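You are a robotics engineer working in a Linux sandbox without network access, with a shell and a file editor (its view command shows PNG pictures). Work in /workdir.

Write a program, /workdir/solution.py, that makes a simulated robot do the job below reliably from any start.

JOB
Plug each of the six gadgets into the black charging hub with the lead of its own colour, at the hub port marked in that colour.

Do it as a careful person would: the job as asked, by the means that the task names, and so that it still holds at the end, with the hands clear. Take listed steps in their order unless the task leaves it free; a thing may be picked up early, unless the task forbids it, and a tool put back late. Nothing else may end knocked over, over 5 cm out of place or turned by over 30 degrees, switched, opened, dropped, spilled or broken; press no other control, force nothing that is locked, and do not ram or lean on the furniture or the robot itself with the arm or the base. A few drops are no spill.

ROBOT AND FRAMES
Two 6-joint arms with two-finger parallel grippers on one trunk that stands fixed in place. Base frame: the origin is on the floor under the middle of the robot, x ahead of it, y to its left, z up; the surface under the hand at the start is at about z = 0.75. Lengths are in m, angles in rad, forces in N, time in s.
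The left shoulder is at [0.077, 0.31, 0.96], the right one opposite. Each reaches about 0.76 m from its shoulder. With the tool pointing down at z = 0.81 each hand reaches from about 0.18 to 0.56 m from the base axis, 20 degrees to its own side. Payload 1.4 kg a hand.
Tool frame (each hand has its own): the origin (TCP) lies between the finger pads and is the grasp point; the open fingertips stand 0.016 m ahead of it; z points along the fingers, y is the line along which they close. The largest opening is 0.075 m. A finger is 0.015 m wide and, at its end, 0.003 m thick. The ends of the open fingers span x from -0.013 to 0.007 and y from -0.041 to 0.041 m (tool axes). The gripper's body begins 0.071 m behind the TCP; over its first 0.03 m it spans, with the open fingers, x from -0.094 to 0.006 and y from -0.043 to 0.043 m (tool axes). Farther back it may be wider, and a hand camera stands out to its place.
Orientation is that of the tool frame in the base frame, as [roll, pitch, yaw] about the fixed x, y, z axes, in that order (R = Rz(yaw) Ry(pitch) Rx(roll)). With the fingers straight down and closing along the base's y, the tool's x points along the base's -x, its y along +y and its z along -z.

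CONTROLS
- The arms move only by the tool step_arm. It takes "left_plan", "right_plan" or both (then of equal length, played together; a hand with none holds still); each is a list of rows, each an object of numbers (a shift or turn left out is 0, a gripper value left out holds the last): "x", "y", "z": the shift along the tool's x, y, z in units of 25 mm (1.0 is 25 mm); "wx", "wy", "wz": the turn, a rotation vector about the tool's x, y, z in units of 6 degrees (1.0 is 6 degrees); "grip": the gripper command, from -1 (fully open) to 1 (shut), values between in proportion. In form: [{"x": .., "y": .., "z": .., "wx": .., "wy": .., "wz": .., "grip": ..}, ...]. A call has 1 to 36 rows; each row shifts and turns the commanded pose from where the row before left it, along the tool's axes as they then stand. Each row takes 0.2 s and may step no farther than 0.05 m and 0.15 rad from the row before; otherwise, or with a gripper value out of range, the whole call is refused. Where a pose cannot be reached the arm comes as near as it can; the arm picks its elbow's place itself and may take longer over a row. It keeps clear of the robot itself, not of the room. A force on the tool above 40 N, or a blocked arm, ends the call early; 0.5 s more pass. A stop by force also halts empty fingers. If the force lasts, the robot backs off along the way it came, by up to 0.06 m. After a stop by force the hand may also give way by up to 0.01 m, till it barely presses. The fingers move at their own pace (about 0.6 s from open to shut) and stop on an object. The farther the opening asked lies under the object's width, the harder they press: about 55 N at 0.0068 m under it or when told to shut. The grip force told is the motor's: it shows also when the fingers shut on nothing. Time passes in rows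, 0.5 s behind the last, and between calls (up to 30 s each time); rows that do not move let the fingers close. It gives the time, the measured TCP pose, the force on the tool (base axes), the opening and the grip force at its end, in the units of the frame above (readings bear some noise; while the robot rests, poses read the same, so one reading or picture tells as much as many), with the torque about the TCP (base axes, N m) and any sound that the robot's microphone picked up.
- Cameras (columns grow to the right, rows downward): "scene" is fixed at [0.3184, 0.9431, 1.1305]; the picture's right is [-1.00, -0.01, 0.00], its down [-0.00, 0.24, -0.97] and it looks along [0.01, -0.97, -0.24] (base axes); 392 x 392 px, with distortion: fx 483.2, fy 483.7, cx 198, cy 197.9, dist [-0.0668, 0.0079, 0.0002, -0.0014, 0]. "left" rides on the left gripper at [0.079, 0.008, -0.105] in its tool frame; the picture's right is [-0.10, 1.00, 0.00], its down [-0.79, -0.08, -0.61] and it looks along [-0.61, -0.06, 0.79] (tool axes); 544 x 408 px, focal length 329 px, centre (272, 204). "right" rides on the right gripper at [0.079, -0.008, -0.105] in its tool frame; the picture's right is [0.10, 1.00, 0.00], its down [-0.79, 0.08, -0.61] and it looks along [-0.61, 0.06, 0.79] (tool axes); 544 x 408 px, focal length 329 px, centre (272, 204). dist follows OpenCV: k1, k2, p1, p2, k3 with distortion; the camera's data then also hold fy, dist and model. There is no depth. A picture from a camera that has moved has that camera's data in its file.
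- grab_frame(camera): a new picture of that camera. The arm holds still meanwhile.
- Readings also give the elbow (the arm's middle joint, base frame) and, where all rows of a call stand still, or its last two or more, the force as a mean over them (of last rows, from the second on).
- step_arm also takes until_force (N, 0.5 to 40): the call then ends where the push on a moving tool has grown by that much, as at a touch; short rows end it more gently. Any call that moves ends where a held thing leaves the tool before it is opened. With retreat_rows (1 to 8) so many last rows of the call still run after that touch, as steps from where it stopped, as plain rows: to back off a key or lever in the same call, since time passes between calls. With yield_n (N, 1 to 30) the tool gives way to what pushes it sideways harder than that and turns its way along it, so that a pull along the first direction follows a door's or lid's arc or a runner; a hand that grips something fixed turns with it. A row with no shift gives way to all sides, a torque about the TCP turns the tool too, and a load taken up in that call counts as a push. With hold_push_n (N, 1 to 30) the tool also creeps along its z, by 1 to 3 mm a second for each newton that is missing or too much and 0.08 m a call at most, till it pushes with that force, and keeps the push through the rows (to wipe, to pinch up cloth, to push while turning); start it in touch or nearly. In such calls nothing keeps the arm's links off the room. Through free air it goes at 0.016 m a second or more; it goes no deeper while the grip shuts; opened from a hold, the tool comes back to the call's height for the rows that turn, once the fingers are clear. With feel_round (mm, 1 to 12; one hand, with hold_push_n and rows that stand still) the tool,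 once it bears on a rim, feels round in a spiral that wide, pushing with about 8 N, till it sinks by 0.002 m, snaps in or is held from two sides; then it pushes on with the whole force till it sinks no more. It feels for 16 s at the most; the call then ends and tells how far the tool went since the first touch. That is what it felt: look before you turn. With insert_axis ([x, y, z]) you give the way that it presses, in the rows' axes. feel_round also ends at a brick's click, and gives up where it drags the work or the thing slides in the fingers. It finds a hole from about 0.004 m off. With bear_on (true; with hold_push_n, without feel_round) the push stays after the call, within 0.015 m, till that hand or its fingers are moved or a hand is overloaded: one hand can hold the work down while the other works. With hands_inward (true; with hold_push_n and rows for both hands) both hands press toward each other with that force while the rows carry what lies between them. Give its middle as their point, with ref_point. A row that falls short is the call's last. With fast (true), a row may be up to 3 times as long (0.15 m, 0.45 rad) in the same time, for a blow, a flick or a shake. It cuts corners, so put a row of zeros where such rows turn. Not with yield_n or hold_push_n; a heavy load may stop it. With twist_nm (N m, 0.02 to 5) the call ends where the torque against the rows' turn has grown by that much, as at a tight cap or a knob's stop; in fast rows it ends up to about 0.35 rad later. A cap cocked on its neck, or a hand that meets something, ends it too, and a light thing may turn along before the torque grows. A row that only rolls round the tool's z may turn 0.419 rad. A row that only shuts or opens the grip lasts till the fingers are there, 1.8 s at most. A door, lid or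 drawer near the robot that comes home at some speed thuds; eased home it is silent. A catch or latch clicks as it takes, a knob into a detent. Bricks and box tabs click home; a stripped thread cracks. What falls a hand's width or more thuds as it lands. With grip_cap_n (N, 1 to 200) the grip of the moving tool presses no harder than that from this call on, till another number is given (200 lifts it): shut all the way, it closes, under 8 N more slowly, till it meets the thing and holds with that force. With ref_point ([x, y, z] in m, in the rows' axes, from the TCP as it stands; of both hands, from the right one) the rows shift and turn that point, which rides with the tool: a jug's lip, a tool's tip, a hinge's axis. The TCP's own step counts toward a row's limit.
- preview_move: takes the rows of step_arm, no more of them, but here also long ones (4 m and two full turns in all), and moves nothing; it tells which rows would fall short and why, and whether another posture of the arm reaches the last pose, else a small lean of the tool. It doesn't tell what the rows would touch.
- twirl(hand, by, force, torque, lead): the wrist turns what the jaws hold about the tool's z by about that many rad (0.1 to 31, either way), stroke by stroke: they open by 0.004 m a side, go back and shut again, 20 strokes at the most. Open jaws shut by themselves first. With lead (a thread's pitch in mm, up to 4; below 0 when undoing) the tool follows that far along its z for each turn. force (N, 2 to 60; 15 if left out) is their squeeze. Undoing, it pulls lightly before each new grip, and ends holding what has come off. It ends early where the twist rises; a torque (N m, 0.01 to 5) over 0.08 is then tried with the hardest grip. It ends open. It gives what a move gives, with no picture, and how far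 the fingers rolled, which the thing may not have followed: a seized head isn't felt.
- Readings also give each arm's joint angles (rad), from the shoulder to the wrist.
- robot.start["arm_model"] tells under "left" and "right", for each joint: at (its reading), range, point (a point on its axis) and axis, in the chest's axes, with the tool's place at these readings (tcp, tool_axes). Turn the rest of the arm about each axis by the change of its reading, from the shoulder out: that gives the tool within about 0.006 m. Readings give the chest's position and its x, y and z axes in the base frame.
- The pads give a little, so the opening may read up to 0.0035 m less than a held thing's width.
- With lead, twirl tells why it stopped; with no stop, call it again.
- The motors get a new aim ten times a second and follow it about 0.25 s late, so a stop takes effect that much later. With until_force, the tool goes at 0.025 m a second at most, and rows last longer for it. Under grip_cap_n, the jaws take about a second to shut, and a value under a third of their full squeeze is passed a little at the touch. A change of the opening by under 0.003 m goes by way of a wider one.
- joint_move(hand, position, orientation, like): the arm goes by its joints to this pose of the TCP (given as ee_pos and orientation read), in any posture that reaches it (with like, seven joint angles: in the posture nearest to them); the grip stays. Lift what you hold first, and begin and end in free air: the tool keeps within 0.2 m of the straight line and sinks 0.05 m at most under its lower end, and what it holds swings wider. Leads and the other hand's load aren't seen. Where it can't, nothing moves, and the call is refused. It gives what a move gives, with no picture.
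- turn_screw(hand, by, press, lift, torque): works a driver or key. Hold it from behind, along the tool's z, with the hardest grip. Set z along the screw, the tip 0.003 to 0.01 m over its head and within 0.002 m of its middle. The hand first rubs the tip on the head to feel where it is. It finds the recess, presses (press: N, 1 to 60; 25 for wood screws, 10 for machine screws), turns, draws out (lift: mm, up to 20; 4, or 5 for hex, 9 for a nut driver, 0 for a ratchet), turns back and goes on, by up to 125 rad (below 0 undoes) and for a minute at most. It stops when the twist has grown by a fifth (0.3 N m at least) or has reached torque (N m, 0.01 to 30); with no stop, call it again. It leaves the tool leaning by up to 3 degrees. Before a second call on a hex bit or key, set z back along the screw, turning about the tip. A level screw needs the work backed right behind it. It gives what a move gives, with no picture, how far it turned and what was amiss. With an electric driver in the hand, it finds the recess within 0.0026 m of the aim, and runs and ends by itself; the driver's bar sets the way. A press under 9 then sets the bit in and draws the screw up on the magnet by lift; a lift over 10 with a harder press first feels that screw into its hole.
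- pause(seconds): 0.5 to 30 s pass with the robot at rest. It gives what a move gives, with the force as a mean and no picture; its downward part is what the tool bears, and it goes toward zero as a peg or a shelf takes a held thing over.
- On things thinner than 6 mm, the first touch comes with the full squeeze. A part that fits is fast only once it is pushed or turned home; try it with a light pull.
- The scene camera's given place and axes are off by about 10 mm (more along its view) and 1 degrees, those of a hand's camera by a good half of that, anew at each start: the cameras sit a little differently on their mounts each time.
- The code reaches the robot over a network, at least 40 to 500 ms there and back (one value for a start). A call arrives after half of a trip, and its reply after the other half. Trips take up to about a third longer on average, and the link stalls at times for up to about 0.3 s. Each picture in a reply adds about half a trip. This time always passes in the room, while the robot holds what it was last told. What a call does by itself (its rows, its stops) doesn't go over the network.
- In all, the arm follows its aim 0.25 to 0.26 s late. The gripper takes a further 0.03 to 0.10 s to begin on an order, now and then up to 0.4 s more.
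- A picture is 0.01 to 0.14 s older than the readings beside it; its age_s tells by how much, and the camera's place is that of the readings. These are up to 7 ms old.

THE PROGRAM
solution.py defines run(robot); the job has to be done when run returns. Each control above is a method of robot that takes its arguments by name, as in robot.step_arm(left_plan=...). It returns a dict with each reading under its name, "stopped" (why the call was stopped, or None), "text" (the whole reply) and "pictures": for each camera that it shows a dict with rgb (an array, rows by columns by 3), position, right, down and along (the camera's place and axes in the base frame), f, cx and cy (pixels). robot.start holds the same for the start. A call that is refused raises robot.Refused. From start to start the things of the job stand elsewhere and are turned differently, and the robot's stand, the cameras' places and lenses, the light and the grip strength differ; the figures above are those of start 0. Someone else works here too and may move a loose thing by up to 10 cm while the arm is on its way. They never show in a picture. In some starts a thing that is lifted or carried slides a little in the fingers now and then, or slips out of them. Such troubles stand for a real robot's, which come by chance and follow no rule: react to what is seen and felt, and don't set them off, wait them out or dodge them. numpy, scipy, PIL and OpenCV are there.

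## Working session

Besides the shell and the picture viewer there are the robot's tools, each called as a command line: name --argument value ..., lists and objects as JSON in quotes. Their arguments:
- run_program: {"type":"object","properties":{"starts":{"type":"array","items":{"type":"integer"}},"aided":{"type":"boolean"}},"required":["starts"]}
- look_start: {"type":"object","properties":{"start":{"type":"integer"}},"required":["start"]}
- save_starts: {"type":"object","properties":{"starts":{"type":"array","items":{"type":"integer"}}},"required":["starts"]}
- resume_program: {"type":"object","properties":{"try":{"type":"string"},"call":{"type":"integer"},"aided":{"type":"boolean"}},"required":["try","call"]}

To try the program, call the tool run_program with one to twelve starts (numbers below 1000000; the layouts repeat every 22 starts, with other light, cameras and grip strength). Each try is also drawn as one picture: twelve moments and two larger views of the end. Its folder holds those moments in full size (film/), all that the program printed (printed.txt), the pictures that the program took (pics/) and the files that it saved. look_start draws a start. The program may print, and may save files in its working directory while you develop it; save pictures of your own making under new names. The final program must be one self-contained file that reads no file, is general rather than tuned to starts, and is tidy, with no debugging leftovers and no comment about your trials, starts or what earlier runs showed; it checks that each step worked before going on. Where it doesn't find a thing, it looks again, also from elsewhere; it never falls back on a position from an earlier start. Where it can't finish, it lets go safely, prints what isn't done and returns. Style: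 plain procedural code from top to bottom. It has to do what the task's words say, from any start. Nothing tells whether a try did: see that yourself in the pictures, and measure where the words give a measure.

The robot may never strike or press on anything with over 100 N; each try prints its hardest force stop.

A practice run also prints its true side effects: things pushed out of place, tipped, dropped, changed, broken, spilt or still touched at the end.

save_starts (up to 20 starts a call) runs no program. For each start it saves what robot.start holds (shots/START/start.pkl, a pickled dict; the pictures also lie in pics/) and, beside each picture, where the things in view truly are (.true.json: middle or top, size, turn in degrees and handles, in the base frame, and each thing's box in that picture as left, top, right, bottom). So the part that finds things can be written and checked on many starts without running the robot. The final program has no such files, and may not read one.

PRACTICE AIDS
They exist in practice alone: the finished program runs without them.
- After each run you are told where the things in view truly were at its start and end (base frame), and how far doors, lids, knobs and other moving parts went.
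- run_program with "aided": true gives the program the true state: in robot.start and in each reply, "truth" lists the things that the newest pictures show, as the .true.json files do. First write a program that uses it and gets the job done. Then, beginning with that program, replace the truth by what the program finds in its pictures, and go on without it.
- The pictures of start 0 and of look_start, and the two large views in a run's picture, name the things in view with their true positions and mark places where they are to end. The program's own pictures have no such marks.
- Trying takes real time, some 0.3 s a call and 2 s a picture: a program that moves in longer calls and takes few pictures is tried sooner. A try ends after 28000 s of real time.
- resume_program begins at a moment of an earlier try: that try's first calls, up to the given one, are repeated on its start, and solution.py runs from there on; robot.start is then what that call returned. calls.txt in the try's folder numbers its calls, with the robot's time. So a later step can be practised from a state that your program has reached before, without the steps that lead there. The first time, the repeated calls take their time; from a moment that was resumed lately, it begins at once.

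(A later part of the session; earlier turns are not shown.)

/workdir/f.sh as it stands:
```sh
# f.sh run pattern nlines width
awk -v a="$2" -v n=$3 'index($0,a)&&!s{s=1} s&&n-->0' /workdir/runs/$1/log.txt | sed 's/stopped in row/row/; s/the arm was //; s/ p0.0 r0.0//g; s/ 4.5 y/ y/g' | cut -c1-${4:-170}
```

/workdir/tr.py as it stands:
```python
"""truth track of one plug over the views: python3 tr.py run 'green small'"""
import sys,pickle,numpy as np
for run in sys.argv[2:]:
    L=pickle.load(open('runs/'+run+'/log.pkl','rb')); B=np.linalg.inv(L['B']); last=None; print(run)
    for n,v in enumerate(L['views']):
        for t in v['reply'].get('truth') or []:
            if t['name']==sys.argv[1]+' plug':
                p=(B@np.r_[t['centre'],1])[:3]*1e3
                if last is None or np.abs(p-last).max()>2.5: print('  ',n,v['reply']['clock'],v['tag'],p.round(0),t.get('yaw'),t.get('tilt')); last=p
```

run_program --starts '[203,206,208,209,210,211,214,215,216,217,219,200]' --aided true

```text
start 203: the program ran to its end; ended at 834 s after 538 calls; force stops 0; side effects: none; picture: runs/021_start203/film.png
truly, at the start (base frame, m): blue lead middle [0.293, -0.071, 0.766]; blue usb plug middle [0.407, -0.096, 0.768], turned -90.0 degrees; blue small plug middle [0.408, -0.046, 0.768], turned -90.0 degrees; red lead middle [0.293, -0.291, 0.766]; red usb plug middle [0.408, -0.315, 0.768], turned -90.0 degrees; red small plug middle [0.407, -0.266, 0.768], turned -90.0 degrees; green lead middle [0.293, 0.259, 0.766]; green usb plug middle [0.407, 0.234, 0.768], turned -90.0 degrees; green small plug middle [0.407, 0.284, 0.768], turned -90.0 degrees; yellow lead middle [0.293, 0.039, 0.766]; yellow usb plug middle [0.407, 0.064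, 0.768], turned -90.0 degrees; yellow small plug middle [0.406, 0.014, 0.768], turned -90.0 degrees; purple lead middle [0.293, 0.149, 0.766]; purple usb plug middle [0.407, 0.174, 0.768], turned -90.0 degrees; purple small plug middle [0.407, 0.124, 0.768], turned -90.0 degrees; white lead middle [0.293, -0.181, 0.766]
truly, at the end (base frame, m): blue lead middle [0.364, 0.16, 0.785]; blue usb plug middle [0.458, 0.033, 0.801], turned -90.0 degrees; blue small plug middle [0.457, 0.284, 0.801], turned -90.0 degrees; red lead middle [0.35, 0.138, 0.78]; red usb plug middle [0.458, 0.066, 0.801], turned -90.0 degrees; red small plug middle [0.456, 0.209, 0.801], turned -90.0 degrees; green lead middle [0.362, -0.031, 0.782]; green usb plug middle [0.458, -0.033, 0.8], turned -90.0 degrees; green small plug middle [0.414, -0.01, 0.783], turned 91.0 degrees; yellow lead middle [0.361, -0.09, 0.777]; yellow usb plug middle [0.458, 0.0, 0.8], turned -91.0 degrees; yellow small plug middle [0.457, -0.165, 0.801], turned -90.0 degrees; purple lead middle [0.349, -0.169, 0.782]; purple usb plug middle [0.458, -0.1, 0.801], turned -88.0 degrees; purple small plug middle [0.458, -0.239, 0.801], turned -91.0 degrees; white lead middle [0.365, -0.19, 0.782]
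23 moves

start 206: the program ran to its end; ended at 819 s after 518 calls; force stops 0; side effects: none; picture: runs/021_start206/film.png
truly, at the start (base frame, m): blue lead middle [0.307, 0.039, 0.766]; blue usb plug middle [0.419, 0.006, 0.768], turned -94.0 degrees; blue small plug middle [0.423, 0.056, 0.768], turned -94.0 degrees; red lead middle [0.291, -0.18, 0.766]; red usb plug middle [0.404, -0.213, 0.768], turned -94.0 degrees; red small plug middle [0.406, -0.163, 0.768], turned -94.0 degrees; green lead middle [0.33, 0.369, 0.766]; green usb plug middle [0.442, 0.336, 0.768], turned -94.0 degrees; green small plug middle [0.445, 0.386, 0.768], turned -94.0 degrees; yellow lead middle [0.314, 0.149, 0.766]; yellow usb plug middle [0.43, 0.166, 0.768], turned -94.0 degrees; yellow small plug middle [0.425, 0.116, 0.768], turned -94.0 degrees; purple lead middle [0.322, 0.259, 0.766]; purple usb plug middle [0.438, 0.276, 0.768], turned -94.0 degrees; purple small plug middle [0.434, 0.226, 0.768], turned -94.0 degrees; white lead middle [0.299, -0.07, 0.766]
truly, at the end (base frame, m): blue lead middle [0.393, 0.264, 0.785]; blue usb plug middle [0.478, 0.132, 0.8], turned -94.0 degrees; blue small plug middle [0.496, 0.382, 0.801], turned -94.0 degrees; red lead middle [0.378, 0.249, 0.78]; red usb plug middle [0.481, 0.165, 0.801], turned -94.0 degrees; red small plug middle [0.489, 0.308, 0.801], turned -95.0 degrees; green lead middle [0.373, 0.157, 0.781]; green usb plug middle [0.474, 0.067, 0.801], turned -94.0 degrees; green small plug middle [0.485, 0.233, 0.801], turned -94.0 degrees; yellow lead middle [0.364, 0.022, 0.782]; yellow usb plug middle [0.476, 0.099, 0.801], turned -94.0 degrees; yellow small plug middle [0.463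, -0.068, 0.801], turned -94.0 degrees; purple lead middle [0.356, -0.063, 0.782]; purple usb plug middle [0.47, 0.001, 0.801], turned -94.0 degrees; purple small plug middle [0.459, -0.142, 0.801], turned -95.0 degrees; white lead middle [0.37, -0.086, 0.782]
23 moves

start 208: the program ran to its end; ended at 925 s after 566 calls; force stops 0; side effects: none; picture: runs/021_start208/film.png
truly, at the start (base frame, m): blue lead middle [0.305, 0.047, 0.766]; blue usb plug middle [0.417, 0.015, 0.768], turned -93.0 degrees; blue small plug middle [0.42, 0.065, 0.768], turned -93.0 degrees; red lead middle [0.292, -0.173, 0.766]; red usb plug middle [0.404, -0.204, 0.768], turned -93.0 degrees; red small plug middle [0.406, -0.154, 0.768], turned -93.0 degrees; green lead middle [0.324, 0.376, 0.766]; green usb plug middle [0.437, 0.345, 0.768], turned -93.0 degrees; green small plug middle [0.44, 0.395, 0.768], turned -93.0 degrees; yellow lead middle [0.311, 0.157, 0.766]; yellow usb plug middle [0.427, 0.175, 0.768], turned -93.0 degrees; yellow small plug middle [0.422, 0.125, 0.768], turned -93.0 degrees; purple lead middle [0.317, 0.267, 0.766]; purple usb plug middle [0.433, 0.285, 0.768], turned -93.0 degrees; purple small plug middle [0.43, 0.235, 0.768], turned -93.0 degrees; white lead middle [0.298, -0.063, 0.766]
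truly, at the end (base frame, m): blue lead middle [0.389, 0.273, 0.785]; blue usb plug middle [0.475, 0.142, 0.8], turned -94.0 degrees; blue small plug middle [0.49, 0.392, 0.801], turned -94.0 degrees; red lead middle [0.373, 0.253, 0.781]; red usb plug middle [0.477, 0.174, 0.8], turned -93.0 degrees; red small plug middle [0.485, 0.317, 0.801], turned -93.0 degrees; green lead middle [0.37, 0.166, 0.781]; green usb plug middle [0.472, 0.076, 0.801], turned -94.0 degrees; green small plug middle [0.481, 0.242, 0.801], turned -93.0 degrees; yellow lead middle [0.362, 0.031, 0.782]; yellow usb plug middle [0.474, 0.108, 0.801], turned -93.0 degrees; yellow small plug middle [0.463, -0.056, 0.801], turned -94.0 degrees; purple lead middle [0.355, -0.056, 0.782]; purple usb plug middle [0.468, 0.01, 0.801], turned -92.0 degrees; purple small plug middle [0.46, -0.132, 0.801], turned -94.0 degrees; white lead middle [0.369, -0.076, 0.782]
27 moves

start 209: the program ran to its end; ended at 853 s after 532 calls; force stops 0; side effects: none; picture: runs/021_start209/film.png
truly, at the start (base frame, m): blue lead middle [0.345, 0.041, 0.766]; blue usb plug middle [0.46, 0.019, 0.768], turned -89.0 degrees; blue small plug middle [0.459, 0.069, 0.768], turned -89.0 degrees; red lead middle [0.351, -0.179, 0.766]; red usb plug middle [0.465, -0.201, 0.768], turned -89.0 degrees; red small plug middle [0.463, -0.151, 0.768], turned -89.0 degrees; green lead middle [0.337, 0.371, 0.766]; green usb plug middle [0.452, 0.349, 0.768], turned -89.0 degrees; green small plug middle [0.451, 0.399, 0.768], turned -89.0 degrees; yellow lead middle [0.342, 0.151, 0.766]; yellow usb plug middle [0.456, 0.179, 0.768], turned -89.0 degrees; yellow small plug middle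 [0.456, 0.129, 0.768], turned -89.0 degrees; purple lead middle [0.34, 0.261, 0.766]; purple usb plug middle [0.454, 0.289, 0.768], turned -89.0 degrees; purple small plug middle [0.455, 0.239, 0.768], turned -89.0 degrees; white lead middle [0.348, -0.069, 0.766]
truly, at the end (base frame, m): blue lead middle [0.411, 0.274, 0.786]; blue usb plug middle [0.508, 0.15, 0.802], turned -89.0 degrees; blue small plug middle [0.502, 0.401, 0.801], turned -89.0 degrees; red lead middle [0.397, 0.253, 0.781]; red usb plug middle [0.507, 0.183, 0.8], turned -90.0 degrees; red small plug middle [0.502, 0.325, 0.801], turned -89.0 degrees; green lead middle [0.401, 0.166, 0.78]; green usb plug middle [0.51, 0.083, 0.801], turned -89.0 degrees; green small plug middle [0.504, 0.251, 0.8], turned -89.0 degrees; yellow lead middle [0.404, 0.03, 0.782]; yellow usb plug middle [0.509, 0.116, 0.801], turned -88.0 degrees; yellow small plug middle [0.511, -0.049, 0.801], turned -89.0 degrees; purple lead middle [0.404, -0.057, 0.782]; purple usb plug middle [0.511, 0.017, 0.801], turned -88.0 degrees; purple small plug middle [0.514, -0.125, 0.801], turned -89.0 degrees; white lead middle [0.42, -0.076, 0.782]
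26 moves

start 210: the program ran to its end; ended at 954 s after 557 calls; force stops 0; side effects: none; picture: runs/021_start210/film.png
truly, at the start (base frame, m): blue lead middle [0.301, -0.12, 0.766]; blue usb plug middle [0.416, -0.137, 0.768], turned -86.0 degrees; blue small plug middle [0.413, -0.087, 0.768], turned -86.0 degrees; red lead middle [0.315, -0.339, 0.766]; red usb plug middle [0.431, -0.357, 0.768], turned -86.0 degrees; red small plug middle [0.426, -0.307, 0.768], turned -86.0 degrees; green lead middle [0.279, 0.21, 0.766]; green usb plug middle [0.395, 0.192, 0.768], turned -86.0 degrees; green small plug middle [0.392, 0.242, 0.768], turned -86.0 degrees; yellow lead middle [0.293, -0.01, 0.766]; yellow usb plug middle [0.406, 0.022, 0.768], turned -86.0 degrees; yellow small plug middle [0.408, -0.028, 0.768], turned -86.0 degrees; purple lead middle [0.286, 0.1, 0.766]; purple usb plug middle [0.399, 0.132, 0.768], turned -86.0 degrees; purple small plug middle [0.402, 0.082, 0.768], turned -86.0 degrees; white lead middle [0.308, -0.23, 0.766]
truly, at the end (base frame, m): blue lead middle [0.357, 0.114, 0.786]; blue usb plug middle [0.459, -0.005, 0.801], turned -86.0 degrees; blue small plug middle [0.442, 0.245, 0.801], turned -86.0 degrees; red lead middle [0.344, 0.093, 0.781]; red usb plug middle [0.457, 0.027, 0.801], turned -86.0 degrees; red small plug middle [0.445, 0.171, 0.801], turned -86.0 degrees; green lead middle [0.351, 0.007, 0.781]; green small plug middle [0.451, 0.097, 0.801], turned -86.0 degrees; yellow lead middle [0.359, -0.129, 0.782]; yellow small plug middle [0.469, -0.204, 0.801], turned -87.0 degrees; purple lead middle [0.363, -0.214, 0.782]; purple usb plug middle [0.468, -0.137,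 0.801], turned -86.0 degrees; purple small plug middle [0.476, -0.279, 0.801], turned -87.0 degrees; white lead middle [0.38, -0.234, 0.782]; white small plug middle [0.48, -0.353, 0.801], turned -87.0 degrees; white fan middle [0.533, -0.35, 0.826], turned -87.0 degrees
23 moves

start 211: the program ran to its end; ended at 1059 s after 550 calls; force stops 0; side effects: none; picture: runs/021_start211/film.png
truly, at the start (base frame, m): blue lead middle [0.312, 0.085, 0.766]; blue usb plug middle [0.425, 0.054, 0.768], turned -93.0 degrees; blue small plug middle [0.428, 0.104, 0.768], turned -93.0 degrees; red lead middle [0.3, -0.135, 0.766]; red usb plug middle [0.413, -0.166, 0.768], turned -93.0 degrees; red small plug middle [0.415, -0.116, 0.768], turned -93.0 degrees; green lead middle [0.33, 0.414, 0.766]; green usb plug middle [0.442, 0.383, 0.768], turned -93.0 degrees; green small plug middle [0.445, 0.433, 0.768], turned -93.0 degrees; yellow lead middle [0.318, 0.195, 0.766]; yellow usb plug middle [0.433, 0.214, 0.768], turned -93.0 degrees; yellow small plug middle [0.429, 0.164, 0.768], turned -93.0 degrees; purple lead middle [0.323, 0.304, 0.766]; purple usb plug middle [0.439, 0.323, 0.768], turned -93.0 degrees; purple small plug middle [0.437, 0.273, 0.768], turned -93.0 degrees; white lead middle [0.306, -0.025, 0.766]
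truly, at the end (base frame, m): blue lead middle [0.394, 0.311, 0.785]; blue usb plug middle [0.481, 0.18, 0.8], turned -93.0 degrees; blue small plug middle [0.495, 0.431, 0.801], turned -94.0 degrees; red lead middle [0.379, 0.291, 0.781]; red usb plug middle [0.483, 0.213, 0.8], turned -93.0 degrees; red small plug middle [0.49, 0.356, 0.801], turned -93.0 degrees; green lead middle [0.377, 0.204, 0.781]; green usb plug middle [0.479, 0.114, 0.801], turned -93.0 degrees; green small plug middle [0.487, 0.282, 0.801], turned -93.0 degrees; yellow lead middle [0.369, 0.069, 0.782]; yellow usb plug middle [0.48, 0.147, 0.801], turned -92.0 degrees; yellow small plug middle [0.47, -0.019, 0.801], turned -93.0 degrees; purple lead middle [0.363, -0.016, 0.782]; purple usb plug middle [0.476, 0.049, 0.801], turned -92.0 degrees; purple small plug middle [0.468, -0.094, 0.801], turned -94.0 degrees; white lead middle [0.377, -0.038, 0.782]
25 moves

start 214: the program ran to its end; ended at 896 s after 538 calls; force stops 0; side effects: none; picture: runs/021_start214/film.png
truly, at the start (base frame, m): blue lead middle [0.294, 0.09, 0.766]; blue usb plug middle [0.407, 0.059, 0.768], turned -93.0 degrees; blue small plug middle [0.41, 0.109, 0.768], turned -93.0 degrees; red lead middle [0.283, -0.13, 0.766]; red usb plug middle [0.396, -0.161, 0.768], turned -93.0 degrees; red small plug middle [0.397, -0.111, 0.768], turned -93.0 degrees; green lead middle [0.312, 0.42, 0.766]; green usb plug middle [0.424, 0.389, 0.768], turned -93.0 degrees; green small plug middle [0.427, 0.439, 0.768], turned -93.0 degrees; yellow lead middle [0.3, 0.2, 0.766]; yellow usb plug middle [0.416, 0.219, 0.768], turned -93.0 degrees; yellow small plug middle [0.412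, 0.169, 0.768], turned -93.0 degrees; purple lead middle [0.306, 0.31, 0.766]; purple usb plug middle [0.421, 0.329, 0.768], turned -93.0 degrees; purple small plug middle [0.419, 0.279, 0.768], turned -93.0 degrees; white lead middle [0.289, -0.02, 0.766]
truly, at the end (base frame, m): blue lead middle [0.377, 0.316, 0.786]; blue usb plug middle [0.465, 0.186, 0.8], turned -93.0 degrees; blue small plug middle [0.477, 0.436, 0.801], turned -93.0 degrees; red lead middle [0.362, 0.297, 0.781]; red usb plug middle [0.467, 0.219, 0.8], turned -93.0 degrees; red small plug middle [0.473, 0.361, 0.801], turned -93.0 degrees; green lead middle [0.359, 0.21, 0.781]; green usb plug middle [0.462, 0.12, 0.8], turned -94.0 degrees; green small plug middle [0.47, 0.286, 0.801], turned -93.0 degrees; yellow lead middle [0.352, 0.075, 0.782]; yellow usb plug middle [0.463, 0.153, 0.801], turned -93.0 degrees; yellow small plug middle [0.453, -0.013, 0.801], turned -93.0 degrees; purple lead middle [0.345, -0.011, 0.782]; purple usb plug middle [0.458, 0.054, 0.801], turned -93.0 degrees; purple small plug middle [0.45, -0.089, 0.801], turned -93.0 degrees; white lead middle [0.36, -0.034, 0.782]
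25 moves

start 215: the program ran to its end; ended at 897 s after 546 calls; force stops 0; side effects: none; picture: runs/021_start215/film.png
truly, at the start (base frame, m): blue lead middle [0.364, -0.023, 0.766]; blue usb plug middle [0.479, -0.047, 0.768], turned -90.0 degrees; blue small plug middle [0.479, 0.003, 0.768], turned -90.0 degrees; red lead middle [0.366, -0.243, 0.766]; red usb plug middle [0.48, -0.267, 0.768], turned -90.0 degrees; red small plug middle [0.479, -0.217, 0.768], turned -90.0 degrees; green lead middle [0.362, 0.307, 0.766]; green usb plug middle [0.477, 0.283, 0.768], turned -90.0 degrees; green small plug middle [0.477, 0.333, 0.768], turned -90.0 degrees; yellow lead middle [0.363, 0.087, 0.766]; yellow usb plug middle [0.478, 0.113, 0.768], turned -90.0 degrees; yellow small plug middle [0.477, 0.063, 0.768], turned -90.0 degrees; purple lead middle [0.363, 0.197, 0.766]; purple usb plug middle [0.477, 0.223, 0.768], turned -90.0 degrees; purple small plug middle [0.478, 0.173, 0.768], turned -90.0 degrees; white lead middle [0.365, -0.133, 0.766]
truly, at the end (base frame, m): blue lead middle [0.434, 0.208, 0.785]; blue usb plug middle [0.529, 0.083, 0.8], turned -90.0 degrees; blue small plug middle [0.526, 0.334, 0.801], turned -90.0 degrees; red lead middle [0.42, 0.187, 0.781]; red usb plug middle [0.529, 0.116, 0.8], turned -90.0 degrees; red small plug middle [0.527, 0.258, 0.801], turned -89.0 degrees; green lead middle [0.422, 0.1, 0.782]; green usb plug middle [0.529, 0.017, 0.801], turned -90.0 degrees; green small plug middle [0.528, 0.184, 0.801], turned -90.0 degrees; yellow lead middle [0.423, -0.035, 0.783]; yellow usb plug middle [0.529, 0.049, 0.801], turned -89.0 degrees; yellow small plug middle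 [0.528, -0.117, 0.801], turned -90.0 degrees; purple lead middle [0.421, -0.121, 0.782]; purple usb plug middle [0.53, -0.049, 0.801], turned -89.0 degrees; purple small plug middle [0.53, -0.192, 0.801], turned -90.0 degrees; white lead middle [0.437, -0.142, 0.782]
25 moves

start 216: the program ran to its end; ended at 1517 s after 812 calls; force stops 0; side effects: none; picture: runs/021_start216/film.png
truly, at the start (base frame, m): blue lead middle [0.291, -0.058, 0.766]; blue usb plug middle [0.406, -0.082, 0.768], turned -90.0 degrees; blue small plug middle [0.406, -0.032, 0.768], turned -90.0 degrees; red lead middle [0.293, -0.278, 0.766]; red usb plug middle [0.407, -0.302, 0.768], turned -90.0 degrees; red small plug middle [0.406, -0.252, 0.768], turned -90.0 degrees; green lead middle [0.289, 0.272, 0.766]; green usb plug middle [0.403, 0.248, 0.768], turned -90.0 degrees; green small plug middle [0.403, 0.298, 0.768], turned -90.0 degrees; yellow lead middle [0.29, 0.052, 0.766]; yellow usb plug middle [0.405, 0.078, 0.768], turned -90.0 degrees; yellow small plug middle [0.404, 0.028, 0.768], turned -90.0 degrees; purple lead middle [0.289, 0.162, 0.766]; purple usb plug middle [0.404, 0.188, 0.768], turned -90.0 degrees; purple small plug middle [0.404, 0.138, 0.768], turned -90.0 degrees; white lead middle [0.292, -0.168, 0.766]
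truly, at the end (base frame, m): blue lead middle [0.361, 0.173, 0.786]; blue usb plug middle [0.456, 0.047, 0.801], turned -90.0 degrees; blue small plug middle [0.454, 0.3, 0.801], turned -90.0 degrees; red lead middle [0.34, 0.18, 0.779]; red usb plug middle [0.442, 0.101, 0.777], turned -115.0 degrees; red small plug middle [0.453, 0.224, 0.801], turned -90.0 degrees; green lead middle [0.388, 0.037, 0.778]; green usb plug middle [0.456, -0.019, 0.801], turned -89.0 degrees; green small plug middle [0.451, 0.149, 0.799], turned -89.0 degrees; yellow lead middle [0.35, -0.071, 0.782]; yellow usb plug middle [0.456, 0.013, 0.8], turned -88.0 degrees; yellow small plug middle [0.456, -0.151, 0.801], turned -90.0 degrees; purple lead middle [0.348, -0.156, 0.782]; purple usb plug middle [0.457, -0.085, 0.801], turned -89.0 degrees; purple small plug middle [0.457, -0.226, 0.801], turned -90.0 degrees; white lead middle [0.362, -0.181, 0.782]
CUT OFF
33 moves

start 217: the program ran to its end; ended at 916 s after 520 calls; force stops 0; side effects: none; picture: runs/021_start217/film.png
truly, at the start (base frame, m): blue lead middle [0.356, -0.013, 0.766]; blue usb plug middle [0.47, -0.039, 0.768], turned -90.0 degrees; blue small plug middle [0.47, 0.011, 0.768], turned -90.0 degrees; red lead middle [0.354, -0.233, 0.766]; red usb plug middle [0.468, -0.259, 0.768], turned -90.0 degrees; red small plug middle [0.467, -0.209, 0.768], turned -90.0 degrees; green lead middle [0.358, 0.317, 0.766]; green usb plug middle [0.472, 0.291, 0.768], turned -90.0 degrees; green small plug middle [0.473, 0.341, 0.768], turned -90.0 degrees; yellow lead middle [0.356, 0.097, 0.766]; yellow usb plug middle [0.471, 0.121, 0.768], turned -90.0 degrees; yellow small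 plug middle [0.469, 0.071, 0.768], turned -90.0 degrees; purple lead middle [0.357, 0.207, 0.766]; purple usb plug middle [0.472, 0.231, 0.768], turned -90.0 degrees; purple small plug middle [0.472, 0.181, 0.768], turned -90.0 degrees; white lead middle [0.355, -0.123, 0.766]
truly, at the end (base frame, m): blue lead middle [0.429, 0.216, 0.785]; blue usb plug middle [0.522, 0.09, 0.8], turned -90.0 degrees; blue small plug middle [0.524, 0.341, 0.801], turned -91.0 degrees; red lead middle [0.414, 0.196, 0.781]; red usb plug middle [0.522, 0.123, 0.801], turned -91.0 degrees; red small plug middle [0.522, 0.265, 0.801], turned -90.0 degrees; green lead middle [0.415, 0.109, 0.782]; green usb plug middle [0.522, 0.024, 0.801], turned -91.0 degrees; green small plug middle [0.522, 0.19, 0.801], turned -91.0 degrees; yellow lead middle [0.414, -0.027, 0.782]; yellow usb plug middle [0.522, 0.057, 0.801], turned -90.0 degrees; yellow small plug middle [0.519, -0.109, 0.801], turned -91.0 degrees; purple lead middle [0.411, -0.112, 0.782]; purple usb plug middle [0.521, -0.042, 0.801], turned -90.0 degrees; purple small plug middle [0.519, -0.185, 0.801], turned -91.0 degrees; white lead middle [0.426, -0.132, 0.782]
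23 moves

start 219: the program ran to its end; ended at 1313 s after 658 calls; force stops 0; side effects: none; picture: runs/021_start219/film.png
truly, at the start (base frame, m): blue lead middle [0.358, -0.126, 0.766]; blue usb plug middle [0.473, -0.147, 0.768], turned -88.0 degrees; blue small plug middle [0.471, -0.097, 0.768], turned -88.0 degrees; red lead middle [0.364, -0.346, 0.766]; red usb plug middle [0.48, -0.367, 0.768], turned -88.0 degrees; red small plug middle [0.477, -0.317, 0.768], turned -88.0 degrees; green lead middle [0.348, 0.204, 0.766]; green usb plug middle [0.463, 0.183, 0.768], turned -88.0 degrees; green small plug middle [0.461, 0.233, 0.768], turned -88.0 degrees; yellow lead middle [0.354, -0.016, 0.766]; yellow usb plug middle [0.468, 0.013, 0.768], turned -88.0 degrees; yellow small plug middle [0.468, -0.037, 0.768], turned -88.0 degrees; purple lead middle [0.351, 0.094, 0.766]; purple usb plug middle [0.464, 0.123, 0.768], turned -88.0 degrees; purple small plug middle [0.466, 0.073, 0.768], turned -88.0 degrees; white lead middle [0.361, -0.236, 0.766]
truly, at the end (base frame, m): blue lead middle [0.336, 0.154, 0.768]; blue usb plug middle [0.448, 0.155, 0.777], turned -82.0 degrees; blue small plug middle [0.451, 0.154, 0.768], turned -94.0 degrees; red lead middle [0.407, 0.086, 0.782]; red usb plug middle [0.518, 0.016, 0.8], turned -88.0 degrees; red small plug middle [0.512, 0.16, 0.801], turned -91.0 degrees; green lead middle [0.412, -0.002, 0.782]; green usb plug middle [0.522, -0.082, 0.801], turned -88.0 degrees; green small plug middle [0.516, 0.084, 0.801], turned -88.0 degrees; yellow lead middle [0.417, -0.137, 0.782]; yellow usb plug middle [0.521, -0.05, 0.801], turned -88.0 degrees; yellow small plug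 middle [0.525, -0.215, 0.801], turned -88.0 degrees; purple lead middle [0.417, -0.223, 0.782]; purple usb plug middle [0.524, -0.149, 0.801], turned -88.0 degrees; purple small plug middle [0.527, -0.291, 0.801], turned -89.0 degrees; white lead middle [0.433, -0.242, 0.782]
Not done: the blue lead isn't plugged into the gadget.
Not done: the blue lead isn't plugged into the hub.
19 moves

start 200: the program ran to its end; ended at 1435 s after 705 calls; force stops 0; side effects: none; picture: runs/021_start200/film.png
truly, at the start (base frame, m): blue lead middle [0.303, -0.125, 0.766]; blue usb plug middle [0.418, -0.146, 0.768], turned -88.0 degrees; blue small plug middle [0.417, -0.096, 0.768], turned -88.0 degrees; red lead middle [0.311, -0.345, 0.766]; red usb plug middle [0.426, -0.366, 0.768], turned -88.0 degrees; red small plug middle [0.423, -0.316, 0.768], turned -88.0 degrees; green lead middle [0.292, 0.205, 0.766]; green usb plug middle [0.407, 0.184, 0.768], turned -88.0 degrees; green small plug middle [0.406, 0.233, 0.768], turned -88.0 degrees; yellow lead middle [0.299, -0.015, 0.766]; yellow usb plug middle [0.413, 0.014, 0.768], turned -88.0 degrees; yellow small plug middle [0.413, -0.036, 0.768], turned -88.0 degrees; purple lead middle [0.296, 0.095, 0.766]; purple usb plug middle [0.409, 0.124, 0.768], turned -88.0 degrees; purple small plug middle [0.411, 0.074, 0.768], turned -88.0 degrees; white lead middle [0.307, -0.235, 0.766]
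truly, at the end (base frame, m): blue lead middle [0.366, 0.107, 0.786]; blue usb plug middle [0.465, -0.015, 0.8], turned -88.0 degrees; blue small plug middle [0.456, 0.235, 0.801], turned -88.0 degrees; red lead middle [0.353, 0.086, 0.781]; red usb plug middle [0.464, 0.018, 0.801], turned -88.0 degrees; red small plug middle [0.457, 0.161, 0.801], turned -88.0 degrees; green lead middle [0.357, 0.0, 0.782]; green usb plug middle [0.467, -0.081, 0.801], turned -89.0 degrees; green small plug middle [0.461, 0.086, 0.801], turned -88.0 degrees; yellow lead middle [0.362, -0.136, 0.783]; yellow usb plug middle [0.466, -0.048, 0.801], turned -87.0 degrees; yellow small plug middle [0.471, -0.214, 0.801], turned -88.0 degrees; purple lead middle [0.304, -0.092, 0.767]; purple usb plug middle [0.405, 0.02, 0.768], turned -49.0 degrees; purple small plug middle [0.405, -0.189, 0.769], turned -107.0 degrees; white lead middle [0.38, -0.241, 0.78]
Not done: the purple lead isn't plugged into the gadget.
Not done: the purple lead isn't plugged into the hub.
29 moves
```

```bash
cd /workdir && python3 sm.py 40 runs/021_*; for r in 203 216 219 200; do echo $r; grep -A4 DROP runs/021_start$r/log.txt | sed 's/ p0.0 r0.0//g; s/ 4.5 y/ y/g' | cut -c1-190; done
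```

```text
021_start200 1413.2 29 [12 ('Ws', 4)]  r:Ps-0 l:Pu55 <DROP> l:Gu115 l:Gs! l:Bs240 l:Bu205 l:Bs! l:Bu265 r:Rs-35 r:Ru-70 l:Rs! l:Ru190 r:Wu! r:Ws! r:Ps-115 r:Pu! <pick> r:Pu! <pick> r:Pu! <pick> r:Pu! <pick> r:Pu! <pick> r:Pu! <pick> r:Pu! <pick> r:Pu! <pick> r:Pu! <pick> r:Ys! r:Yu! r:Gu! l:Ru! l:Bu! tPP<search><search><search><search> 
021_start203 815.1 23 [12 ('Ws', 5)]  l:Ps5 l:Pu55 l:Gu115 <DROP> l:Gs! l:Bs240 l:Bu205 l:Bs! l:Bu265 r:Rs-25 r:Ru-60 l:Rs! l:Ru190 r:Wu! r:Ws! r:Ps-115 r:Pu! r:Ps! r:Ys! l:Yu! tttP l:Gu! ttPP l:Ru! <DROP><INS><relay> l:Ru! l:Bu! 
021_start206 799.4 23 [12 ('Bs', 5)]  l:Ps-0 l:Pu55 l:Gu115 l:Gs! l:Bs240 l:Bu205 l:Bs! l:Bu265 <DROP> r:Rs-35 r:Ru-70 l:Rs! l:Ru190 l:Wu! r:Ws! r:Ps! <DROP><INS><relay> l:Pu! r:Ps! r:Ys! l:Yu! l:Gu! l:Ru! l:Bu! <FOUL><relay> l:Bu! 
021_start208 905.3 27 [12 ('Bs', 4)]  l:Ps0 l:Pu55 l:Gu115 l:Gs! tPbP l:Bs240 l:Bu205 l:Bs! l:Bu265 r:Rs-35 r:Ru-70 <DROP> r:Ru-70 <pick> l:Ru-70 <pick> l:Ru-70 <pick> l:Ru-70 l:Rs! l:Ru190 l:Wu! r:Ws! <DROP><INS><relay> r:Ws! l:Ps-115 r:Ps! l:Pu! l:Ys! l:Yu! l:Gu! tPPP l:Ru! l:Bu! 
021_start209 832.9 26 [12 ('Bs', 4)]  l:Ps0 l:Pu55 l:Gu115 l:Gs! <DROP><INS><relay><search> l:Gs! l:Bs245 l:Bu210 l:Bs! l:Bu265 r:Rs-35 r:Ru-70 l:Rs! l:Ru180 l:Wu! r:Ws! r:Ps! l:Pu! l:Ys! l:Yu! l:Gu! l:Ru! l:Bu! <DROP><INS><relay> l:Bu! <pick> l:Bu! <pick> l:Bu! <pick> l:Bu! tPPP 
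021_start210 933.1 23 [12 ('Ws', 4)]  r:Ps-1 l:Pu54 l:Gu114 l:Gs! l:Bs239 l:Bu204 <DROP> l:Bs! l:Bu264 r:Rs-31 r:Ru-66 l:Rs! l:Ru189 r:Wu! r:Ws! r:Ps-116 r:Pu! <DROP><INS><relay><search> r:Pu! tttPP r:Ps! r:Ys! r:Yu! r:Gu! l:Ru! l:Bu! ttPP 
021_start211 1034.8 25 [12 ('Bs', 3)]  l:Ps-0 l:Pu55 l:Gu115 l:Gs! l:Bs240 l:Bu205 l:Bs! l:Bu264 l:Rs-35 r:Ru-70 <DROP> l:Ru-70 <pick> l:Ru-65 l:Rs! <DROP><INS><relay><search> l:Rs! l:Ru189 l:Wu! r:Ws! l:Ps-115 l:Pu! r:Ps! l:Ys! l:Yu! l:Gu! l:Ru! l:Bu! 
021_start214 876.0 25 [12 ('Bs', 3)]  l:Ps0 <DROP> l:Ps0 <pick> l:Ps0 l:Pu55 l:Gu116 l:Gs! l:Bs241 l:Bu206 l:Bs! l:Bu266 l:Rs-30 l:Ru-65 l:Rs! l:Ru191 l:Wu! r:Ws! l:Ps-115 l:Pu! r:Ps! l:Ys! l:Yu! l:Gu! <DROP><INS><relay> l:Gu! l:Ru! l:Bu! 
021_start215 875.7 25 [12 ('Bs', 6)]  l:Ps5 l:Pu55 l:Gu115 l:Gs! l:Bs241 l:Bu206 l:Bs! l:Bu266 r:Rs-30 r:Ru-65 l:Rs! <DROP><INS><relay><search> l:Rs! l:Ru190 r:Wu! r:Ws! r:Ps-115 <DROP> r:Ps-115 r:Ps-115 r:Pu! r:Ps! r:Ys! l:Yu! l:Gu! l:Ru! l:Bu! 
021_start216 1516.2 33 [12 ('Ws', 6)]  l:Ps-0 l:Pu55 l:Gu115 <DROP> l:Gs! l:Bs240 l:Bu205 l:Bs! l:Bu265 r:Rs-30 r:Ru-65 l:Rs! l:Ru190 r:Wu! r:Ws! r:Ps-115 r:Pu! r:Ps! r:Ys! l:Yu! tttP l:Gu! tttttPPbP l:Ru! <pick> l:Ru! <DROP><INS><relay><search> l:Ru! <pick><search> l:Ru! <pick><search> l:Ru! <pick><search> l:Ru! <pick><search> l:Ru! <pick><search> l:Ru! <pick> l:Ru! <pick> l:Ru! <pick> l:Bu! tPP<search> l:Ru! <pick> l:Ru! <pick> 
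021_start217 894.1 23 [12 ('Bs', 5)]  l:Ps-0 l:Pu55 l:Gu115 l:Gs! l:Bs240 l:Bu205 l:Bs! <DROP><INS><relay> l:Bs! l:Bu265 r:Rs-35 r:Ru-70 l:Rs! l:Ru190 <DROP> r:Wu! ttPP r:Ws! r:Ps-115 r:Pu! r:Ps! r:Ys! l:Yu! l:Gu! l:Ru! l:Bu! 
021_start219 1291.7 19 [12 ('Ws', 3)]  r:Ps-0 l:Pu55 l:Gu115 l:Gs! l:Bs205 l:Bs240 <DROP> l:Bu205 <search><mv> r:Rs-35 r:Ru-70 l:Rs! <skew>tP l:Ru190 r:Wu! r:Ws! r:Ps! r:Pu! r:Ys! r:Yu! r:Gu! l:Ru! tPP<search><mv><search><mv><search><mv><search><mv> 
203
 171.2 DROP at (-92.9 171.9 68.9 y0.2 p0.1 r-0.0)
 177.7   done (-77.0 170.9 4 y-15 t90 h9)
 180.5  see 37 ['0.84/0.95'] Gs (-59.9 299.0 y8.6) true (-62.8 299.9 4 y9 t90 h9)
 180.5 == Gs! left call 108
 183.2  see 38 ['0.81/0.97'] Gs (-59.8 299.5 y8.6) true (-62.8 299.9 4 y9 t90 h9)
--
 739.8 DROP at (-54.6 108.5 68.8 y-0.5 p0.1 r-0.2)
 743.2   INSERT FAILED
 743.2   RELAY (-75.0 104.7 y0.0)
 747.7   done (-38.0 105.8 4 y-19 t90 h9)
 749.5  see 111 ['0.91/0.81'] Ru (-34.6 106.1 y-18.4) true (-38.0 105.8 4 y-19 t90 h9)
216
 203.9 DROP at (-96.5 166.4 67.6 y-0.0 p0.0 r-0.0)
 211.7   done (-79.9 167.1 4 y-14 t90 h9)
 214.8  see 37 ['0.84/0.93'] Gs (-60.5 298.6 y8.6) true (-63.1 299.0 4 y10 t90 h9)
 214.8 == Gs! left call 108
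 218.1  see 38 ['0.77/0.90'] Gs (-60.5 299.1 y9.8) true (-63.1 299.0 4 y10 t90 h9)
--
 947.1 DROP at (-39.3 109.3 73.1 y-0.2 p2.1 r-1.1)
 951.4   INSERT FAILED
 951.4   RELAY (-75.0 99.8 y0.0)
 956.8   done (-34.3 102.8 29 y-26 t74 h23)
 959.1   innov 113 1 [-0.9 -1.9  0.1]
219
 323.8 DROP at (-82.3 214.4 66.6 y20.4 p-0.3 r0.2)
 332.9   done (-72.6 213.4 6 y42 t81 h16)
 340.0  see 49 ['0.88/0.82'] Bu (-60.1 -66.4 y-47.1) true (-62.1 -67.1 4 y-48 t90 h9)
 340.0 == Bu205 left call 161
 349.6  see 50 ['0.91/0.76'] Bu (-60.3 -68.6 y-47.1) true (-62.1 -67.1 4 y-48 t90 h9)
200
 196.2 DROP at (-99.5 102.4 68.6 y7.8 p-0.4 r0.1)
 205.0   done (-82.9 104.8 4 y-3 t90 h9)
 208.7  see 34 ['0.91/0.78', '0.78/0.89'] Gs (-59.1 301.3 y0.0) true (-62.5 299.2 4 y0 t90 h9) Gu (-59.4 250.2 y0.0) true (-63.2 250.2 4 y0 t90 h9)
 208.7 == Gu115 left call 95
 212.4   innov 35 2 [ 0.   1.5 -0.5]
```

View /workdir/runs/021_start203/film.png

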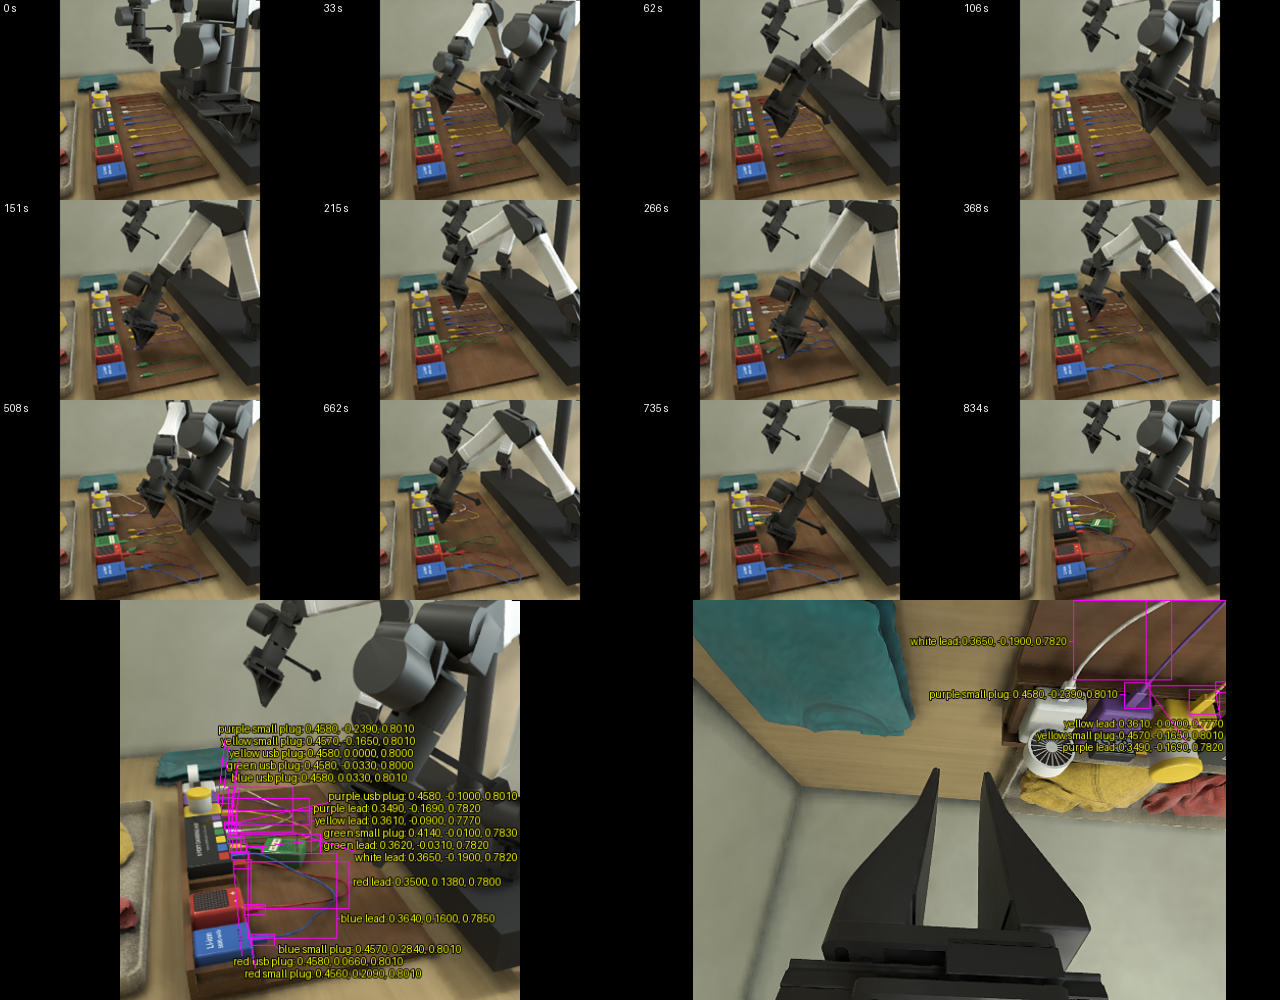

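```bash
cd /workdir && sh f.sh 021_start203 '== Gs!' 3 150; sh f.sh 021_start203 '== Gu!' 8 150; python3 tr.py 'green small' 021_start203 | cut -c1-600; sh f.sh 021_start200 '== Ps-115' 22 170; grep -n -A12 'SEARCH' runs/021_start200/log.txt | tail -8 | cut -c1-200; cat pv.py
```

```text
 180.5 == Gs! left call 108
 183.2  see 38 ['0.81/0.97'] Gs (-59.8 299.5 y8.6) true (-62.8 299.9 4 y9 t90 h9)
 189.0   picked 0.0112 z 3.5 (-62.8 299.9 29 y9 t90 h9)
 678.0 == Gu! left call 434
 681.2  see 104 ['0.95/0.78'] Gu (-39.3 160.1 y36.4) true (-41.0 158.8 4 y36 t90 h9)
 687.1   picked 0.0149 z 7.9 (-50.0 155.9 25 y37 t91 h11)
 691.7  held 107 w 0.0149 guess [9.6 2.5] fit [ 7.2 -0.2] pitch -0.9 (-82.2 -12.5 32.3 y-0.1 p-1.8 r0.6) true (-79.1 -13.1 28 y-0 t89 h11) own True 3
 695.3    near [-20.8   1.2  -1.8] (-30.2 -15.2 33 y-0 t89 h11) 
 697.9    near [-18.7   1.8   1.5] (-28.2 -14.2 37 y-0 t90 h10) 
 700.6    near [-15.9   0.8   2.9] (-25.2 -15.2 38 y-0 t90 h9) 
 703.0    touch [-11.    0.9   1.9] (-20.2 -14.2 37 y-0 t90 h10) [-3.9, 0.6, -0.4]
021_start203
   0 5.0 None [-63. 300.   4.] -90.0 90
   39 189.0 Gs! [-63. 300.  29.] -81.0 90
   40 191.8 Gs! [-48. 129.  72.] -90.0 90
   41 193.6 Gs! [-79. 151.  34.] -90.0 90
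   42 215.0 Gs! [-13. 152.  37.] -90.0 89
   105 687.1 Gu! [-23. 154.  43.] -95.0 83
   106 689.9 Gu! [-51.  46.  52.] 66.0 61
   107 691.7 Gu! [-70.  24.  27.] 36.0 78
   108 729.5 Gu! [-52.   9.  30.] 117.0 79
   120 797.0 Bu! [-54.  10.  20.] 105.0 82
   121 820.8 Bu! [-56.   6.  19.] 91.0 85
 650.2 == Ps-115 right call 319
 654.5  see 81 ['0.83/0.98'] Ps (-96.5 0.4 y-22.7) true (-100.4 1.3 5 y-23 t89 h10)
 662.7   picked 0.0112 z 4.4 (-97.3 4.2 26 y-23 t89 h9)
 673.1   done (-76.3 -117.6 5 y-10 t86 h13)
 676.5  see 83 ['0.92/0.95'] Pu (-70.5 94.9 y26.1) true (-74.2 95.5 5 y26 t87 h10)
 676.5 == Pu! right call 333
 680.7  see 84 ['0.82/0.74'] Pu (-70.8 97.9 y25.3) true (-74.2 95.5 5 y26 t87 h10)
 690.0   PICK FAILED 0.01 z 12.0 (-73.3 94.5 5 y27 t89 h10)
 690.0   done (-73.3 94.5 5 y27 t89 h10)
 693.0  see 85 ['0.62/0.50'] Pu (-70.0 94.6 y28.7) true (-73.3 94.5 5 y27 t89 h10)
 693.0 == Pu! right call 342
 697.2  see 86 []
 697.2   PICK FAILED 0.028 z 77.0 (-73.3 94.5 5 y27 t89 h10)
 697.2   done (-73.3 94.5 5 y27 t89 h10)
 701.4  see 87 ['0.62/0.49'] Pu (-69.8 94.6 y29.1) true (-73.3 94.5 5 y27 t89 h10)
 701.4 == Pu! right call 346
 705.5  see 88 []
 705.5   PICK FAILED 0.028 z 76.1 (-73.3 94.5 5 y27 t89 h10)
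 705.5   done (-73.3 94.5 5 y27 t89 h10)
 709.6  see 89 ['0.62/0.49'] Pu (-69.9 94.7 y28.7) true (-73.3 94.5 5 y27 t89 h10)
 709.6 == Pu! right call 350
 713.9  see 90 []
256-1204.0 found Ps (-78.3 -123.2 4.5 y-18.4 p0.0 r0.0)
257:1221.7 SEARCH ['purple']
258-1298.7  see 188 ['0.96/0.99'] Ps (-77.5 -121.1 4.5 y-19.7 p0.0 r0.0) true (-77.4 -122.5 5 y-19 t86 h13)
259-1298.7 found Ps (-77.5 -121.1 4.5 y-19.7 p0.0 r0.0)
260-1303.4  see 189 []
261:1303.4 SEARCH ['purple']
262-1413.2  see 207 ['0.96/0.99'] Ps (-77.6 -121.4 4.5 y-18.9 p0.0 r0.0) true (-77.4 -122.5 5 y-19 t86 h13)
263-1413.2 found Ps (-77.6 -121.4 4.5 y-18.9 p0.0 r0.0)
"""upright hand pictures by view number: python3 pv.py out cols scale run:n,n,n ..."""
import sys,glob,os,cv2,numpy as np
T=[]; cols=int(sys.argv[2]); sc=float(sys.argv[3])
for a in sys.argv[4:]:
    run,ns=a.split(':')
    fs=sorted((f for f in glob.glob('runs/'+run+'/pics/*.png') if not os.path.basename(f).startswith('000')),key=lambda f:int(os.path.basename(f).split('_')[0]))
    for n in ns.split(','):
        im=cv2.imread(fs[int(n)])[::-1,::-1][100:]; im=cv2.resize(np.clip(im*1.3,0,255).astype(np.uint8),None,fx=sc,fy=sc); cv2.putText(im,run[9:]+':'+n,(3,14),0,.5,(255,255,255)); T.append(im)
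while len(T)%cols: T.append(T[0]*0)
cv2.imwrite(sys.argv[1],np.vstack([np.hstack(T[i:i+cols]) for i in range(0,len(T),cols)]))
```

```bash
cd /workdir && sh f.sh 021_start216 '== Gu!' 4 170;  sh f.sh 021_start216 '== Ru!' 26 150 | grep -v '==\|innov'; sh f.sh 021_start219 '== Bu205' 10 170; python3 pv.py v/p.png 3 0.8 021_start200:83,84,86 021_start216:110,115,117 021_start219:52,53 021_start203:104
```

```text
 807.9 == Gu! left call 438
 811.6   innov 104 1 [0.5 1.7 0.1]
 811.6  see 104 ['0.90/0.77'] Gu (-38.7 154.5 y31.3) true (-41.0 153.9 4 y33 t90 h9)
 818.9   picked 0.0147 z 2.6 (-61.0 155.0 27 y32 t91 h9)
 928.6  see 109 ['0.91/0.75'] Ru (-65.9 182.2 y-4.7) true (-67.8 183.0 4 y-4 t90 h9)
 931.1   PICK FAILED 0.0285 z 38.6 (-67.8 183.0 4 y-4 t90 h9)
 931.1   done (-67.8 183.0 4 y-4 t90 h9)
 933.7  see 110 ['0.96/0.81'] Ru (-65.7 182.3 y-4.7) true (-67.8 183.0 4 y-4 t90 h9)
 936.9  see 111 ['0.95/0.80'] Ru (-65.8 182.6 y-3.4) true (-67.8 183.0 4 y-4 t90 h9)
 944.1   picked 0.0147 z 3.3 (-60.9 176.0 33 y-4 t91 h11)
 947.1 DROP at (-39.3 109.3 73.1 y-0.2 p2.1 r-1.1)
 951.4   INSERT FAILED
 951.4   RELAY (-75.0 99.8 y0.0)
 956.8   done (-34.3 102.8 29 y-26 t74 h23)
 959.1  see 113 []
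 959.1 SEARCH ['red']
1025.2  see 126 ['0.97/0.81'] Ru (-18.1 107.0 y-33.4) true (-34.3 102.8 29 y-26 t74 h23)
1025.2 found Ru (-18.1 107.0 y-33.4)
1029.3  see 127 []
1029.3   PICK FAILED 0.028 z 98.7 (-31.3 107.8 15 y-32 t55 h37)
1029.3   done (-31.3 107.8 15 y-32 t55 h37)
1033.5  see 128 []
1033.5 SEARCH ['red']
1099.9  see 141 ['0.97/0.81'] Ru (-13.1 103.8 y-33.4) true (-27.4 101.8 23 y-25 t70 h24)
 340.0 == Bu205 left call 161
 349.6  see 50 ['0.91/0.76'] Bu (-60.3 -68.6 y-47.1) true (-62.1 -67.1 4 y-48 t90 h9)
 357.8   picked 0.0147 z 3.8 (-66.1 -63.9 23 y-47 t89 h10)
 368.9   done (-75.7 209.5 14 y26 t90 h10)
 371.5  see 52 ['0.93/0.78'] Bu (-67.6 212.2 y11.2) true (-75.7 209.5 14 y26 t90 h10)
 371.5 SEARCH ['blue']
 435.3   MOVE FAILED (-70.0 55.0 100.0 y0.0 p-27.5 r0.0)
 444.7  see 69 ['0.99/0.80'] Bu (-72.2 212.7 y28.7) true (-75.7 209.5 14 y26 t90 h10)
 444.7 found Bu (-72.2 212.7 y28.7)
 448.2  see 70 ['0.79/0.95', '0.89/0.80'] Rs (-60.3 -250.3 y0.0) true (-63.7 -250.1 4 y0 t90 h9) Ru (-60.0 -300.6 y0.0) true (-62.2 -300.2 4 y0 t90 h9)
```

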